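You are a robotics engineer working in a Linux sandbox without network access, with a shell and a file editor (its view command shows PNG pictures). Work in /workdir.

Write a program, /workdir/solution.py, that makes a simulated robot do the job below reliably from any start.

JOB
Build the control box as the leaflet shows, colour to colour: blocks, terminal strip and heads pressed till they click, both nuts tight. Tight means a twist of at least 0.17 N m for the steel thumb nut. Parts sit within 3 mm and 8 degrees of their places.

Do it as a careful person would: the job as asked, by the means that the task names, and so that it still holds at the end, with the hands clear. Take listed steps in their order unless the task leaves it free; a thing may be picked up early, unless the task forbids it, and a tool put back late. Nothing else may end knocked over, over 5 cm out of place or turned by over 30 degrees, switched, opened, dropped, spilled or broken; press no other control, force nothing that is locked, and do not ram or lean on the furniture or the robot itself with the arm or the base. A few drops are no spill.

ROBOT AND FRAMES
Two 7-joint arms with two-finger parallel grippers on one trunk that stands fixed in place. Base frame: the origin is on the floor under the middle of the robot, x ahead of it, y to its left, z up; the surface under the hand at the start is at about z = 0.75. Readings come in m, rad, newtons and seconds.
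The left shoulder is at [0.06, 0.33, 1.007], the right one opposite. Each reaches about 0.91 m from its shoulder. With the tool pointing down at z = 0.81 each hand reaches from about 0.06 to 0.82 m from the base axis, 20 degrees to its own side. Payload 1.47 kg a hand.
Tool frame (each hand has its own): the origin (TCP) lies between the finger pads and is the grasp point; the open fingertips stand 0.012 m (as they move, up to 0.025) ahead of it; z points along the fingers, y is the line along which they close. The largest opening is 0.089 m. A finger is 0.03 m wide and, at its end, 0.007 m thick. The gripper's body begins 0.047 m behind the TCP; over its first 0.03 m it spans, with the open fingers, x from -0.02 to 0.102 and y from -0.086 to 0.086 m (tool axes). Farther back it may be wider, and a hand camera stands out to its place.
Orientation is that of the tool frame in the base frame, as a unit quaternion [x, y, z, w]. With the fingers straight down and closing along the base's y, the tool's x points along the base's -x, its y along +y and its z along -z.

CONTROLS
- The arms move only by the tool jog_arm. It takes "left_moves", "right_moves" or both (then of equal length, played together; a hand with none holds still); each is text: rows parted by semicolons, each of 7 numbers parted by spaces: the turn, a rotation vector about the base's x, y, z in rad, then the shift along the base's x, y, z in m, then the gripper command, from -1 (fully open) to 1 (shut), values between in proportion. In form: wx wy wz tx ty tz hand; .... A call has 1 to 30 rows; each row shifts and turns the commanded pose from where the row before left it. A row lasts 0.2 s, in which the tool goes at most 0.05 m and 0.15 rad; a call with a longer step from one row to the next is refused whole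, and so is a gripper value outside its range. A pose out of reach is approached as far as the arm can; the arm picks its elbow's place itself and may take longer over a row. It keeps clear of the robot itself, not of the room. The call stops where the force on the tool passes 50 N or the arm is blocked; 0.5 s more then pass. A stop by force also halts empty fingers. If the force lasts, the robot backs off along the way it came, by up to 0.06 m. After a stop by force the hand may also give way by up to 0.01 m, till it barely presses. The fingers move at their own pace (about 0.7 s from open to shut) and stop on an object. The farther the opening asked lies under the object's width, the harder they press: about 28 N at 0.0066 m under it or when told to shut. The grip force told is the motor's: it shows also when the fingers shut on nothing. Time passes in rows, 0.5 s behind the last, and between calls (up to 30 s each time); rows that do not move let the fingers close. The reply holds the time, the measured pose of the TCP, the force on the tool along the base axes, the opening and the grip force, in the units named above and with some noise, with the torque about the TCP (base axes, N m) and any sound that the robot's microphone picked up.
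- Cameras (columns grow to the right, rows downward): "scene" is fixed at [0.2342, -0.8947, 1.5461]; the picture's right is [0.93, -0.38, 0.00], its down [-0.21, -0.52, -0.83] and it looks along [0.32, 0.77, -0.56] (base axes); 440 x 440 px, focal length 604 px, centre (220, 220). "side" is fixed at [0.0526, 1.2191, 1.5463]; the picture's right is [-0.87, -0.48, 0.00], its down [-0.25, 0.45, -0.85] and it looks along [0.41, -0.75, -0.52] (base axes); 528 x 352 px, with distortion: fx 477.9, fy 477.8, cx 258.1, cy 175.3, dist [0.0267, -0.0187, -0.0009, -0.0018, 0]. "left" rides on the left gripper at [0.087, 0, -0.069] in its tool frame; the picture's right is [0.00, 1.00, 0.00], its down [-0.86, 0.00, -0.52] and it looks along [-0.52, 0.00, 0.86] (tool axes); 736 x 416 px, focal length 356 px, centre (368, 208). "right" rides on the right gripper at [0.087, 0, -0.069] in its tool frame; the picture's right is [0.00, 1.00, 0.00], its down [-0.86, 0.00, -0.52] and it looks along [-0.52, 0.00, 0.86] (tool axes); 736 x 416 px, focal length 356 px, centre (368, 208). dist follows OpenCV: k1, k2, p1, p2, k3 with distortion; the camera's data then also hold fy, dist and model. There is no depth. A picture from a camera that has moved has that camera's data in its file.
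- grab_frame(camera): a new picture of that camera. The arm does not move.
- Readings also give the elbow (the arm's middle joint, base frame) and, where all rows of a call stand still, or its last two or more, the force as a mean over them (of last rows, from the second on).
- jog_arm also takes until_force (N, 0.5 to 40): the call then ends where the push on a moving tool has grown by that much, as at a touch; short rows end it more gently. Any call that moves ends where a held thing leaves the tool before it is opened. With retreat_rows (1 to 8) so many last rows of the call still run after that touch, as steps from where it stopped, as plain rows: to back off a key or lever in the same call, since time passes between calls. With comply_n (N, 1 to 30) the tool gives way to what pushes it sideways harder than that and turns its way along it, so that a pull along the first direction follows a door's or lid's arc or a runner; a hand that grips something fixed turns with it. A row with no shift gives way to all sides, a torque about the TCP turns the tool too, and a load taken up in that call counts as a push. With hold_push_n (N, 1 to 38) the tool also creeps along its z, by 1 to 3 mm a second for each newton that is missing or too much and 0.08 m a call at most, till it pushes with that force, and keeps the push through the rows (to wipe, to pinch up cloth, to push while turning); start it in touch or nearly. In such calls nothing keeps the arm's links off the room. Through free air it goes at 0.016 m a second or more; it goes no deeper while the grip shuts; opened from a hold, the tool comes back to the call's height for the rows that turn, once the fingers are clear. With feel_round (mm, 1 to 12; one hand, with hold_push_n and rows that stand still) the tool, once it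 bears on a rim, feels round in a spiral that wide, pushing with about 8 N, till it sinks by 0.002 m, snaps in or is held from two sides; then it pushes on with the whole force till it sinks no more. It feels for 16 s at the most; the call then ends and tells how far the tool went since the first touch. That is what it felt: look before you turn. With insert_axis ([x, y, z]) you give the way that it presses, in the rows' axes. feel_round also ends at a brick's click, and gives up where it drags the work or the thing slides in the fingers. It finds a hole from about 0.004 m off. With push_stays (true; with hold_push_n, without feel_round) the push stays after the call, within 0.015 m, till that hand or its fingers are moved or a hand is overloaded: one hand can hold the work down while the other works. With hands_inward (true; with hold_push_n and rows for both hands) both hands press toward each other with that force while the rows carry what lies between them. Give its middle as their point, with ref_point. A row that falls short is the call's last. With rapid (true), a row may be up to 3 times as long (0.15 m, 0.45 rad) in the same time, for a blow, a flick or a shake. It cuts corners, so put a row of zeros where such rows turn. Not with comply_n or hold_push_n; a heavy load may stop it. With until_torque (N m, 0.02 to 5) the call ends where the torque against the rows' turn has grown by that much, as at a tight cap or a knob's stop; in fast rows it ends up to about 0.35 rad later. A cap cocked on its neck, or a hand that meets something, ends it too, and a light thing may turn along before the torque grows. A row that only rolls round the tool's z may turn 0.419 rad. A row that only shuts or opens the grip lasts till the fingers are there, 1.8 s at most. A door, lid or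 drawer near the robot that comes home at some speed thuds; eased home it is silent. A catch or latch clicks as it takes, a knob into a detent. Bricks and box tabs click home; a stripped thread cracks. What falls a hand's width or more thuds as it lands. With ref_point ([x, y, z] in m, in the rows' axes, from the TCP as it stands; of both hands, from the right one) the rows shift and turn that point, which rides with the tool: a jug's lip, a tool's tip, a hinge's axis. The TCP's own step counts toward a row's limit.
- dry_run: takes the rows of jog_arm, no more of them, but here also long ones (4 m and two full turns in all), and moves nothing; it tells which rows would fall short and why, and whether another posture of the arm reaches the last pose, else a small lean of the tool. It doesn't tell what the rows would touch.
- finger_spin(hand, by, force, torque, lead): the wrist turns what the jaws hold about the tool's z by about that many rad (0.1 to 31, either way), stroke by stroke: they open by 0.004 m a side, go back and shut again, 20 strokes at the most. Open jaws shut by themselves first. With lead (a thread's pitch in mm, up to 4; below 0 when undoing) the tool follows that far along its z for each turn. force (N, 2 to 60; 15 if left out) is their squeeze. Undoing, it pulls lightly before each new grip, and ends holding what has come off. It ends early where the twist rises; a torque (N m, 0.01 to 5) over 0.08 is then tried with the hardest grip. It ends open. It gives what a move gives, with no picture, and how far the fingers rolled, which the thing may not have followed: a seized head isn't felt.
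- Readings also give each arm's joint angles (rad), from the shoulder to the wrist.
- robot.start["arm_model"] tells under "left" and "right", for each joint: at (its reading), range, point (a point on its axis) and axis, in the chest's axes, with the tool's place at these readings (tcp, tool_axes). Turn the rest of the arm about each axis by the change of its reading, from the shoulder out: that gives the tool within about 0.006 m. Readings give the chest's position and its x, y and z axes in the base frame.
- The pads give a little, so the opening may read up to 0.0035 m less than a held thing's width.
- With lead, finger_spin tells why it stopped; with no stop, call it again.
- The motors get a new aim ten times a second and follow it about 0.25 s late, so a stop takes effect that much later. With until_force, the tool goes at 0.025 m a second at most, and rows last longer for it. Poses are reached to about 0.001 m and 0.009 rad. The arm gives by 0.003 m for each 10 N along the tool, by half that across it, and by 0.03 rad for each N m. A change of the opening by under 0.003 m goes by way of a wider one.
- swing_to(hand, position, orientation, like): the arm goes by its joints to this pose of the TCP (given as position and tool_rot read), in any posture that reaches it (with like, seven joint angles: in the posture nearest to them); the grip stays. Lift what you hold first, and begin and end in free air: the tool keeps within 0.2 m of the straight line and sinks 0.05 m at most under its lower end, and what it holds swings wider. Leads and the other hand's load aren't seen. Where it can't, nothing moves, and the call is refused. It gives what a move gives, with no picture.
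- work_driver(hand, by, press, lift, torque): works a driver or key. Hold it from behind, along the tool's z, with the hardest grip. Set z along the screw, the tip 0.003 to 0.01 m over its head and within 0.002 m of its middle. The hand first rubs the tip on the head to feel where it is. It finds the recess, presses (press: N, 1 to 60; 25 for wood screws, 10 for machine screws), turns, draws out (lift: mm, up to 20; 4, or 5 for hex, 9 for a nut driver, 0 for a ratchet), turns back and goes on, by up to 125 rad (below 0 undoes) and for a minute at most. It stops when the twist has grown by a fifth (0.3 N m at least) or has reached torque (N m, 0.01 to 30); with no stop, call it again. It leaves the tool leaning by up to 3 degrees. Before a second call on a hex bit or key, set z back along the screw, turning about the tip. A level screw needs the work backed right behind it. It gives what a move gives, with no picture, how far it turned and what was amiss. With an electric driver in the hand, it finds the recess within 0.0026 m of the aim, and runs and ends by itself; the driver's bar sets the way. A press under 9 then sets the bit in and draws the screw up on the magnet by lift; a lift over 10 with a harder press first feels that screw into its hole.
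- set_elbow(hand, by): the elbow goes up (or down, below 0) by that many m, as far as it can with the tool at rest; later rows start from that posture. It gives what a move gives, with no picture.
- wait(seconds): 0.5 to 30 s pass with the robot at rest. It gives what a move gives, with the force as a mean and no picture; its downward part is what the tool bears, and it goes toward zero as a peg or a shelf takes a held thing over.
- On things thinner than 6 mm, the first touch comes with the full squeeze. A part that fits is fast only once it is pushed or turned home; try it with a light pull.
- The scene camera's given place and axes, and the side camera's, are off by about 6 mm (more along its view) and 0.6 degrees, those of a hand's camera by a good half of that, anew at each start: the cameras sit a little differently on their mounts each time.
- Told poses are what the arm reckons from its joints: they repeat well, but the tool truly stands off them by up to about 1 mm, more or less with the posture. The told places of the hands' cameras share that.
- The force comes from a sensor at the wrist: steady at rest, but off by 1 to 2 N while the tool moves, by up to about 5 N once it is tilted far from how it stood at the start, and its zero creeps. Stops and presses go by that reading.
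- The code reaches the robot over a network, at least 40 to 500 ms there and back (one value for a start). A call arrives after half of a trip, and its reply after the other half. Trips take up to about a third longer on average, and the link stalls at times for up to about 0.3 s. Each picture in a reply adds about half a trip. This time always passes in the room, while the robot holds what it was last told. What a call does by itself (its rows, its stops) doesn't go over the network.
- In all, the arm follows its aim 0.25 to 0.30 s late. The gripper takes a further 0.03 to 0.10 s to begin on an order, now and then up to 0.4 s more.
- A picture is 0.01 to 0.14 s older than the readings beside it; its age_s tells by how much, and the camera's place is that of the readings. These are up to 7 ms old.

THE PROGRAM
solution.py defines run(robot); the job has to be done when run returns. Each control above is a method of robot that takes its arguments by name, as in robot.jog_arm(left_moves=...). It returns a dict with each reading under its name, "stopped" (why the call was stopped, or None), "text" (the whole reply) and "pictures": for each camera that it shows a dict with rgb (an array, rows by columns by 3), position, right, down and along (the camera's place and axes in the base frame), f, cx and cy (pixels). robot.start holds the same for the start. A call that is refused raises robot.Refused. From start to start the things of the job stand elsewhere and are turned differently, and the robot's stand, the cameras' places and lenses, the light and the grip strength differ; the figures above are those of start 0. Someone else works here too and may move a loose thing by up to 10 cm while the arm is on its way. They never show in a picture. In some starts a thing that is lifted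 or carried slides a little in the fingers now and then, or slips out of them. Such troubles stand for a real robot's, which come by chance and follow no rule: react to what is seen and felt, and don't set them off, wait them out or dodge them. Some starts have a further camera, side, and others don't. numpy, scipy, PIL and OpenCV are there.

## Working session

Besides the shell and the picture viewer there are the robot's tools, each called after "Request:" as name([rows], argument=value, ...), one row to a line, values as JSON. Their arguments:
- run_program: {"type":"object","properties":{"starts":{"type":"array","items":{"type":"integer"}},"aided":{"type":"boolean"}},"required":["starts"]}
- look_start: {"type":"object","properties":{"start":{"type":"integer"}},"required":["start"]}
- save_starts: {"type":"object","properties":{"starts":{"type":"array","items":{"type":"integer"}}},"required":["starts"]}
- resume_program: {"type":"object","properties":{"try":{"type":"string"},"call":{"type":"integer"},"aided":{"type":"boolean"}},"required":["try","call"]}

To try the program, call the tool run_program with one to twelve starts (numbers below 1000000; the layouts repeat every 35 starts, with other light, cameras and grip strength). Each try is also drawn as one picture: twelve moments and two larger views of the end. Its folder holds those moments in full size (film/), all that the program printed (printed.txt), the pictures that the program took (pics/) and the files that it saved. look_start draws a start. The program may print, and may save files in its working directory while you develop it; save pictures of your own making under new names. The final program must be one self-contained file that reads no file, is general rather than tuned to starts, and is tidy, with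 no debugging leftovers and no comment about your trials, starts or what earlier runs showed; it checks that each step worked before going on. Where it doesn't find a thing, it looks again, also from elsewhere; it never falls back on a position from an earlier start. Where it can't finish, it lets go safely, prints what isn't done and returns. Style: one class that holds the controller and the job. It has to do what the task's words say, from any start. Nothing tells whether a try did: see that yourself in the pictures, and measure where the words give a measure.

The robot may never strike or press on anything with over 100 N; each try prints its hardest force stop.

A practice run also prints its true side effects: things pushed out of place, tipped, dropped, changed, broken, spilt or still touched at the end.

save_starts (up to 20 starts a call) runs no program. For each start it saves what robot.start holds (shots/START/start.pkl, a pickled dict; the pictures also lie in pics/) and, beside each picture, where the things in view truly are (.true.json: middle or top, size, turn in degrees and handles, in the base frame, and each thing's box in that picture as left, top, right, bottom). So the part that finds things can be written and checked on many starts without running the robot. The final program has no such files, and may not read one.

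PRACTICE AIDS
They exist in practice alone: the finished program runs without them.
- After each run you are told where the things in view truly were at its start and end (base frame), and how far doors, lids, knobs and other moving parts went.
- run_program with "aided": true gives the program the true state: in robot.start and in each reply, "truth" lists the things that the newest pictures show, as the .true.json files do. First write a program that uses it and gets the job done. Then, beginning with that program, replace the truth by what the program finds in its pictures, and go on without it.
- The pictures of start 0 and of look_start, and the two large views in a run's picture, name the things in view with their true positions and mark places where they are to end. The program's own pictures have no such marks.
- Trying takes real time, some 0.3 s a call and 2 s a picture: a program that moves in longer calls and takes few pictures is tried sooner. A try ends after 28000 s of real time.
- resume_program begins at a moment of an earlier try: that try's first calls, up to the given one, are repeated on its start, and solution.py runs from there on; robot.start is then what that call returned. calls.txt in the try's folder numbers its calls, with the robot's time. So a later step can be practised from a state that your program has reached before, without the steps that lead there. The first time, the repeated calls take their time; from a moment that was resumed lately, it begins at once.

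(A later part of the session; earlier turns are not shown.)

View /tmp/m.png

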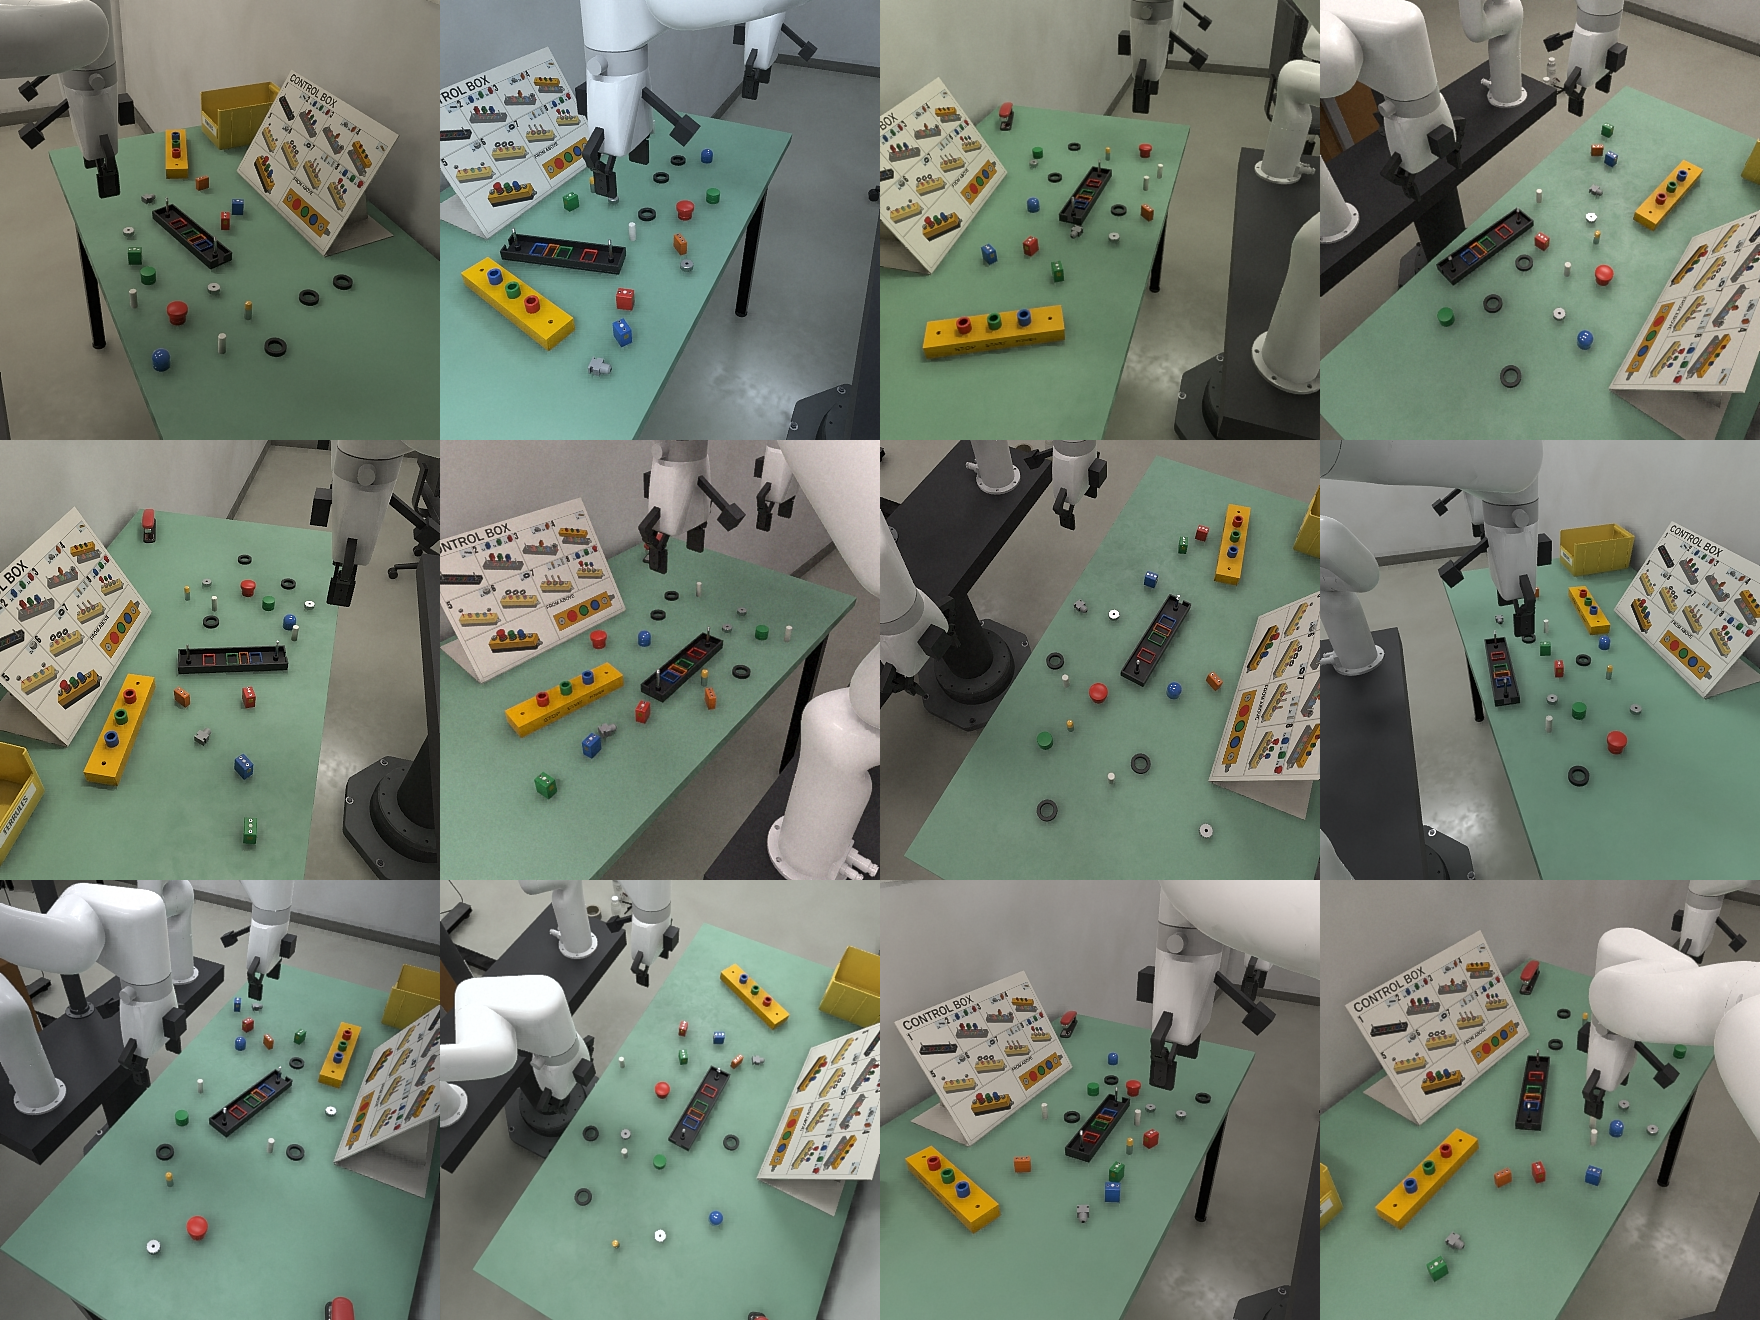

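```bash
cd /workdir && cat > lib0.py <<'E'
import numpy as np, cv2, pickle
from scipy.spatial.transform import Rotation as Rot
DOWN=np.diag([-1.,1.,-1.])
def Rz(a): return Rot.from_rotvec([0,0,a]).as_matrix()
def Ry(a): return Rot.from_rotvec([0,a,0]).as_matrix()
def Rx(a): return Rot.from_rotvec([a,0,0]).as_matrix()
class B:
    def __init__(s,robot):
        s.r=robot; s.last=robot.start; s.g={'left':-1,'right':-1}
    def pose(s,h): return np.array(s.last[h+'_position']),Rot.from_quat(s.last[h+'_tool_rot']).as_matrix()
    def move(s,h,p,R=None,g=None,**k):
        p0,R0=s.pose(h)
        if R is None: R=R0
        if g is not None: s.g[h]=g
        w=Rot.from_matrix(R@R0.T).as_rotvec(); d=np.array(p)-p0
        n=max(1,int(np.ceil(max(np.linalg.norm(w)/0.14,np.linalg.norm(d)/0.045))))
        rows=';'.join([' '.join('%.6f'%v for v in [*(w/n),*(d/n),s.g[h]])]*n)
        s.last=s.r.jog_arm(**{h+'_moves':rows},**k)
        print('move',h,np.round(p,4),'->',s.last[h+'_position'],s.last['stopped'],s.last['t'])
        return s.last
E
cat lib0.py > solution.py; cat >> solution.py <<'E'
def run(robot):
    b=B(robot)
    print(robot.start.keys())
    print(robot.start.get('truth'))
    b.move('right',[0.38,-0.3,1.09])
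    print(b.last['text']); print(b.last.keys())
    for p,t in [([0.72,0.2,1.1],0.35),([0.82,0.1,1.02],0.4),([0.82,0.3,1.02],0.4),([0.82,0.3,0.92],0.35),([0.82,0.1,0.92],0.35)]:
        b.move('left',p,Ry(-t)@DOWN)
        r=robot.grab_frame(camera='left')
    print(r['text']); print(r.keys()); print(r.get('truth'))
    b.move('left',[0.61,0.149,0.92],Rz(0.22)@DOWN)
    r=robot.grab_frame(camera='left')
    print(robot.dry_run(left_moves='0 0 0 0.5 0 0 -1')['text'])
    print(robot.dry_run(left_moves='0 0 0 0.1 0 0 -1'))
E
```

```text
(no output)
```

Request:
run_program(starts=[0], aided=true)

```text
start 0: the program ran to its end; ended at 13 s after 15 calls; force stops 0; side effects: none; picture: runs/003_start0/film.png
truly, at the start (base frame, m): control box base middle [0.61, 0.149, 0.781], turned -77.0 degrees; cable gland middle [0.573, 0.341, 0.758], turned 18.0 degrees; control box cover middle [0.712, 0.534, 0.775], turned 72.0 degrees; button collar middle [0.757, -0.134, 0.755], turned -125.0 degrees; plunger middle [0.541, -0.199, 0.77], turned 59.0 degrees; button collar middle [0.845, -0.118, 0.755], turned -17.0 degrees; plunger middle [0.429, -0.023, 0.77], turned 137.0 degrees; button collar middle [0.633, -0.23, 0.755], turned -132.0 degrees; pilot lamp middle [0.621, -0.137, 0.77], turned 174.0 degrees; contact block middle [0.703, 0.164, 0.768], turned 158.0 degrees; contact block middle [0.471, 0.113, 0.768], turned 69.0 degrees; contact block middle [0.754, 0.208, 0.768], turned -116.0 degrees; terminal strip middle [0.718, 0.349, 0.766], turned 101.0 degrees; steel thumb nut middle [0.485, 0.216, 0.757], turned -161.0 degrees; steel thumb nut middle [0.589, -0.043, 0.757], turned 30.0 degrees; stop mushroom middle [0.495,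 -0.091, 0.767], turned 85.0 degrees
truly, at the end (base frame, m): control box base middle [0.61, 0.149, 0.781], turned -77.0 degrees; cable gland middle [0.573, 0.341, 0.758], turned 18.0 degrees; control box cover middle [0.712, 0.534, 0.775], turned 72.0 degrees; button collar middle [0.757, -0.134, 0.755], turned -125.0 degrees; plunger middle [0.541, -0.199, 0.77], turned 59.0 degrees; button collar middle [0.845, -0.118, 0.755], turned -17.0 degrees; plunger middle [0.429, -0.023, 0.77], turned 137.0 degrees; button collar middle [0.633, -0.23, 0.755], turned -132.0 degrees; pilot lamp middle [0.621, -0.137, 0.77], turned 174.0 degrees; contact block middle [0.703, 0.164, 0.768], turned 158.0 degrees; contact block middle [0.471, 0.113, 0.768], turned 69.0 degrees; contact block middle [0.754, 0.208, 0.768], turned -116.0 degrees; terminal strip middle [0.718, 0.349, 0.766], turned 101.0 degrees; steel thumb nut middle [0.485, 0.216, 0.757], turned -161.0 degrees; steel thumb nut middle [0.589, -0.043, 0.757], turned 30.0 degrees; stop mushroom middle [0.495, -0.091, 0.767], turned 85.0 degrees
 (1 is at the shoulder); short by 0.376 m and 0.0 rad; no clear posture reaches the last pose from here)
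{'stopped': None, 'text': 'every row is in reach', 'every row is in reach': '', 'truth': [{'name': 'control box base', 'centre': [0.61, 0.149, 0.781], 'size': [0.24, 0.058, 0.063], 'yaw': -77.0, 'tilt': 0, 'foot_top_z': [0.75, 0.813]}, {'name': 'cable gland', 'centre': [0.573, 0.341, 0.758], 'size': [0.033, 0.022, 0.016], 'yaw': 18.0, 'tilt': 0, 'foot_top_z': [0.75, 0.766]}, {'name': 'control box cover', 'centre': [0.712, 0.534, 0.775], 'size': [0.24, 0.058, 0.05], 'yaw': 72.0, 'tilt': 0, 'foot_top_z': [0.75, 0.8]}, {'name': 'button collar', 'centre': [0.757, -0.134, 0.755], 'size': [0.04, 0.04, 0.01], 'yaw': -125.0, 'tilt': 0, 'foot_top_z': [0.75, 0.76]}, {'name': 'plunger', 'centre': [0.541, -0.199, 0.77], 'size': [0.014, 0.014, 0.04], 'yaw': 59.0, 'tilt': 0, 'foot_top_z': [0.75, 0.79]}, {'name': 'button collar', 'centre': [0.845, -0.118, 0.755], 'size': [0.04, 0.04, 0.01], 'yaw': -17.0, 'tilt': 0, 'foot_top_z': [0.75, 0.76]}, {'name': 'plunger', 'centre': [0.429, -0.023, 0.77], 'size': [0.014, 0.014, 0.04], 'yaw': 137.0, 'tilt': 0, 'foot_top_z': [0.75, 0.79]}, {'name': 'button collar', 'centre': [0.633, -0.23, 0.755], 'size': [0.04, 0.04, 0.01], 'yaw': -132.0, 'tilt': 0, 'foot_top_z': [0.75, 0.76]}, {'name': 'pilot lamp', 'centre': [0.621, -0.137, 0.77], 'size': [0.014, 0.014, 0.04], 'yaw': 174.0, 'tilt': 0, 'foot_top_z': [0.75, 0.79]}, {'name': 'contact block', 'centre': [0.703, 0.164, 0.768], 'size': [0.02, 0.028, 0.036], 'yaw': 158.0, 'tilt': 0, 'foot_top_z': [0.75, 0.786]}, {'name': 'contact block', 'centre': [0.471, 0.113, 0.768], 'size': [0.02, 0.028, 0.036], 'yaw': 69.0, 'tilt': 0, 'foot_top_z': [0.75, 0.786]}, {'name': 'contact block', 'centre': [0.754, 0.208, 0.768], 'size': [0.02, 0.028, 0.036], 'yaw': -116.0, 'tilt': 0, 'foot_top_z': [0.75, 0.786]}, {'name':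 'terminal strip', 'centre': [0.718, 0.349, 0.766], 'size': [0.014, 0.032, 0.032], 'yaw': 101.0, 'tilt': 0, 'foot_top_z': [0.75, 0.782]}, {'name': 'steel thumb nut', 'centre': [0.485, 0.216, 0.757], 'size': [0.024, 0.024, 0.015], 'yaw': -161.0, 'tilt': 0, 'foot_top_z': [0.75, 0.765]}, {'name': 'steel thumb nut', 'centre': [0.589, -0.043, 0.757], 'size': [0.024, 0.024, 0.015], 'yaw': 30.0, 'tilt': 0, 'foot_top_z': [0.75, 0.765]}, {'name': 'stop mushroom', 'centre': [0.495, -0.091, 0.767], 'size': [0.04, 0.04, 0.034], 'yaw': 85.0, 'tilt': 0, 'foot_top_z': [0.75, 0.784]}], 'pictures': {}}
```

```bash
cd /workdir/runs/003_start0 && ls -R . && cut -c1-600 printed.txt; cat calls.txt | cut -c1-300
```

```text
.:
calls.txt
film
film.png
pics
printed.txt
solution.py

./film:
00_0s.png
01_0s.png
02_7s.png
03_7s.png
04_7s.png
05_7s.png
06_13s.png
07_13s.png
08_13s.png
09_13s.png
10_13s.png
11_13s.png

./pics:
000_left.json
000_left.png
000_right.json
000_right.png
000_scene.json
000_scene.png
000_side.json
000_side.png
003_left.json
003_left.png
006_left.json
006_left.png
008_left.json
008_left.png
010_left.json
010_left.png
012_left.json
012_left.png
015_left.json
015_left.png
dict_keys(['stopped', 'text', 't', 'left_position', 'left_tool_rot', 'left_ft_force', 'left_torque', 'left_finger_gap', 'left_finger_force', 'left_joint angles', 'left_elbow', 'right_position', 'right_tool_rot', 'right_ft_force', 'right_torque', 'right_finger_gap', 'right_finger_force', 'right_joint angles', 'right_elbow', 'chest position', 'chest axes', 'truth', 'pictures', 'arm_model'])
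[{'name': 'control box base', 'centre': [0.61, 0.149, 0.781], 'size': [0.24, 0.058, 0.063], 'yaw': -77.0, 'tilt': 0, 'foot_top_z': [0.75, 0.813]}, {'name': 'cable gland', 'centre': [0.573, 0.341, 0.758], 'size': [0.033, 0.022, 0.016], 'yaw': 18.0, 'tilt': 0, 'foot_top_z': [0.75, 0.766]}, {'name': 'control box cover', 'centre': [0.712, 0.534, 0.775], 'size': [0.24, 0.058, 0.05], 'yaw': 72.0, 'tilt': 0, 'foot_top_z': [0.75, 0.8]}, {'name': 'button collar', 'centre': [0.757, -0.134, 0.755], 'size': [0.04, 0.04, 0.01], 'yaw': -125.0, 'tilt': 0, 'foot_top_z': [0.75, 0.76]}, {'name': 'plunger', 'cen
move right [ 0.38 -0.3   1.09] -> [0.3798, -0.2992, 1.0904] None 2.4
t: 2.4
left_position: [0.4115, 0.2127, 1.0415]
left_tool_rot: [-0.001, 1.0, 0.0, 0.001]
left_ft_force: [0.2, 0.0, 0.0]
left_torque: [0.0, 0.03, 0.0]
left_finger_gap: 0.0889
left_finger_force: 0.1
left_joint angles: [1.45, -0.648, -0.855, 2.168, -0.476, 1.447, -2.37]
left_elbow: [0.081, 0.4829, 1.2618]
right_position: [0.3798, -0.2992, 1.0904]
right_tool_rot: [0.0, 1.0, 0.0, 0.001]
right_ft_force: [0.2, 0.0, 0.1]
right_torque: [0.0, 0.02, 0.0]
right_finger_gap: 0.0889
right_finger_force: 0.0
right_joint angles: [0.642, -0.585, -0.387, 2.171, -0.211, 1.52, -2.817]
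right_elbow: [-0.0248, -0.4178, 1.278]
right joints allow a turn about the tool's z of: [6.283, -1.396]
chest position: [-0.0001, -0.0002, 1.0072]
chest axes: [[1.0, 0.0, 0.0], [0.0, 1.0, 0.0], [0.0, 0.0, 1.0]]
dict_keys(['stopped', 'text', 't', 'left_position', 'left_tool_rot', 'left_ft_force', 'left_torque', 'left_finger_gap', 'left_finger_force', 'left_joint angles', 'left_elbow', 'right_position', 'right_tool_rot', 'right_ft_force', 'right_torque', 'right_finger_gap', 'right_finger_force', 'right_joint angles', 'right_elbow', "right joints allow a turn about the tool's z of", 'chest position', 'chest axes', 'truth', 'pictures'])
move left [0.72 0.2  1.1 ] -> [0.7203, 0.2002, 1.1001] None 4.6
move left [0.82 0.1  1.02] -> [0.787, 0.1314, 1.0443] None 6.5
move left [0.82 0.3  1.02] -> [0.8196, 0.2995, 1.0205] None 8.1
move left [0.82 0.3  0.92] -> [0.8205, 0.3005, 0.9206] None 9.4
move left [0.82 0.1  0.92] -> [0.8176, 0.1369, 0.9186] None 11.2
taken
dict_keys(['stopped', 'text', 'taken', 'truth', 'pictures'])
[{'name': 'control box base', 'centre': [0.61, 0.149, 0.781], 'size': [0.24, 0.058, 0.063], 'yaw': -77.0, 'tilt': 0, 'foot_top_z': [0.75, 0.813]}, {'name': 'cable gland', 'centre': [0.573, 0.341, 0.758], 'size': [0.033, 0.022, 0.016], 'yaw': 18.0, 'tilt': 0, 'foot_top_z': [0.75, 0.766]}, {'name': 'control box cover', 'centre': [0.712, 0.534, 0.775], 'size': [0.24, 0.058, 0.05], 'yaw': 72.0, 'tilt': 0, 'foot_top_z': [0.75, 0.8]}, {'name': 'button collar', 'centre': [0.757, -0.134, 0.755], 'size': [0.04, 0.04, 0.01], 'yaw': -125.0, 'tilt': 0, 'foot_top_z': [0.75, 0.76]}, {'name': 'plunger', 'cen
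move left [0.61  0.149 0.92 ] -> [0.6117, 0.1518, 0.9207] None 12.9
left hand would fall short: row 1 (row 1: joint 1 at its end (1 is at the shoulder); short by 0.376 m and 0.0 rad; no clear posture reaches the last pose from here)
{'stopped': None, 'text': 'every row is in reach', 'every row is in reach': '', 'truth': [{'name': 'control box base', 'centre': [0.61, 0.149, 0.781], 'size': [0.24, 0.058, 0.063], 'yaw': -77.0, 'tilt': 0, 'foot_top_z': [0.75, 0.813]}, {'name': 'cable gland', 'centre': [0.573, 0.341, 0.758], 'size': [0.033, 0.022, 0.016], 'yaw': 18.0, 'tilt': 0, 'foot_top_z': [0.75, 0.766]}, {'name': 'control box cover', 'centre': [0.712, 0.534, 0.775], 'size': [0.24, 0.058, 0.05], 'yaw': 72.0, 'tilt': 0, 'foot_top_z': [0.75, 0.8]}, {'name': 'button collar', 'centre': [0.757, -0.134, 0.755], 'size': [0.04, 0.0
1 2.4 s jog_arm
2 4.6 s jog_arm
3 4.7 s grab_frame
4 6.5 s jog_arm
5 6.6 s grab_frame
6 8.1 s jog_arm
7 8.2 s grab_frame
8 9.4 s jog_arm
9 9.5 s grab_frame
10 11.2 s jog_arm
11 11.3 s grab_frame
12 12.9 s jog_arm
13 13.0 s grab_frame
14 13.2 s dry_run
15 13.3 s dry_run
```

View /workdir/runs/003_start0/film.png

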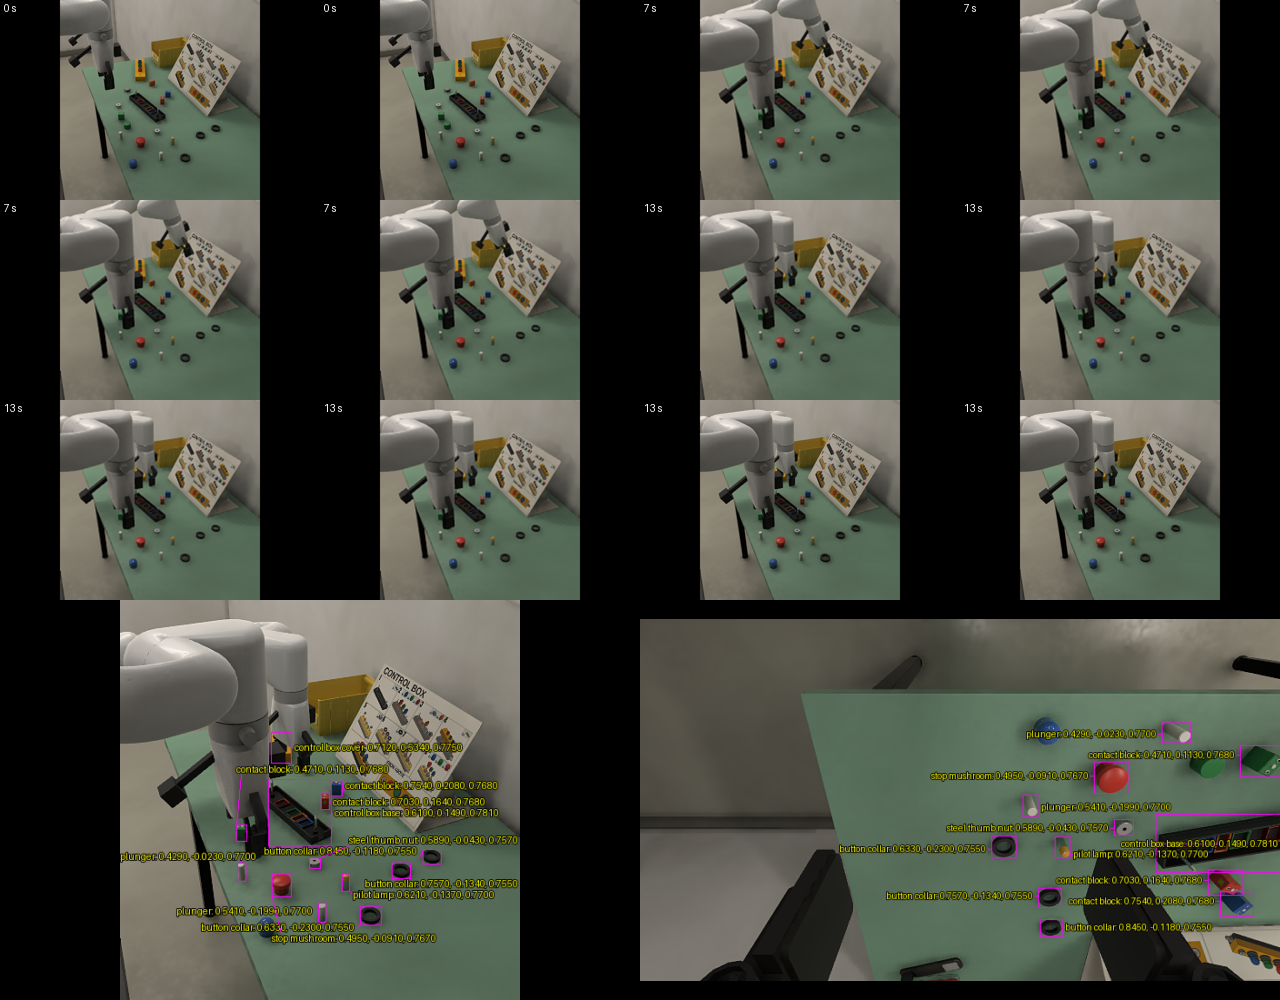

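```bash
cd /workdir && cat > mont.py <<'E'
import sys
from PIL import Image, ImageDraw
# usage: mont.py out cols scale rot files...
out,cols,scale,rot=sys.argv[1],int(sys.argv[2]),float(sys.argv[3]),int(sys.argv[4])
ims=[]
for f in sys.argv[5:]:
    im=Image.open(f).convert('RGB').rotate(rot)
    im=im.resize((int(im.width*scale),int(im.height*scale)),Image.LANCZOS)
    ImageDraw.Draw(im).text((3,3),'/'.join(f.split('/')[-3:]),fill=(255,255,0))
    ims.append(im)
w=max(i.width for i in ims);h=max(i.height for i in ims)
W=Image.new('RGB',(w*cols,h*((len(ims)+cols-1)//cols)))
for k,i in enumerate(ims): W.paste(i,(w*(k%cols),h*(k//cols)))
W.save(out)
E
cd runs/003_start0/pics; python3 /workdir/mont.py /tmp/a.png 1 2.5 180 003_left.png 008_left.png;  python3 /workdir/mont.py /tmp/b.png 1 2.5 180 010_left.png 012_left.png; python3 /workdir/mont.py /tmp/c.png 1 2.5 180 006_left.png 015_left.png
```

```text
(no output)
```

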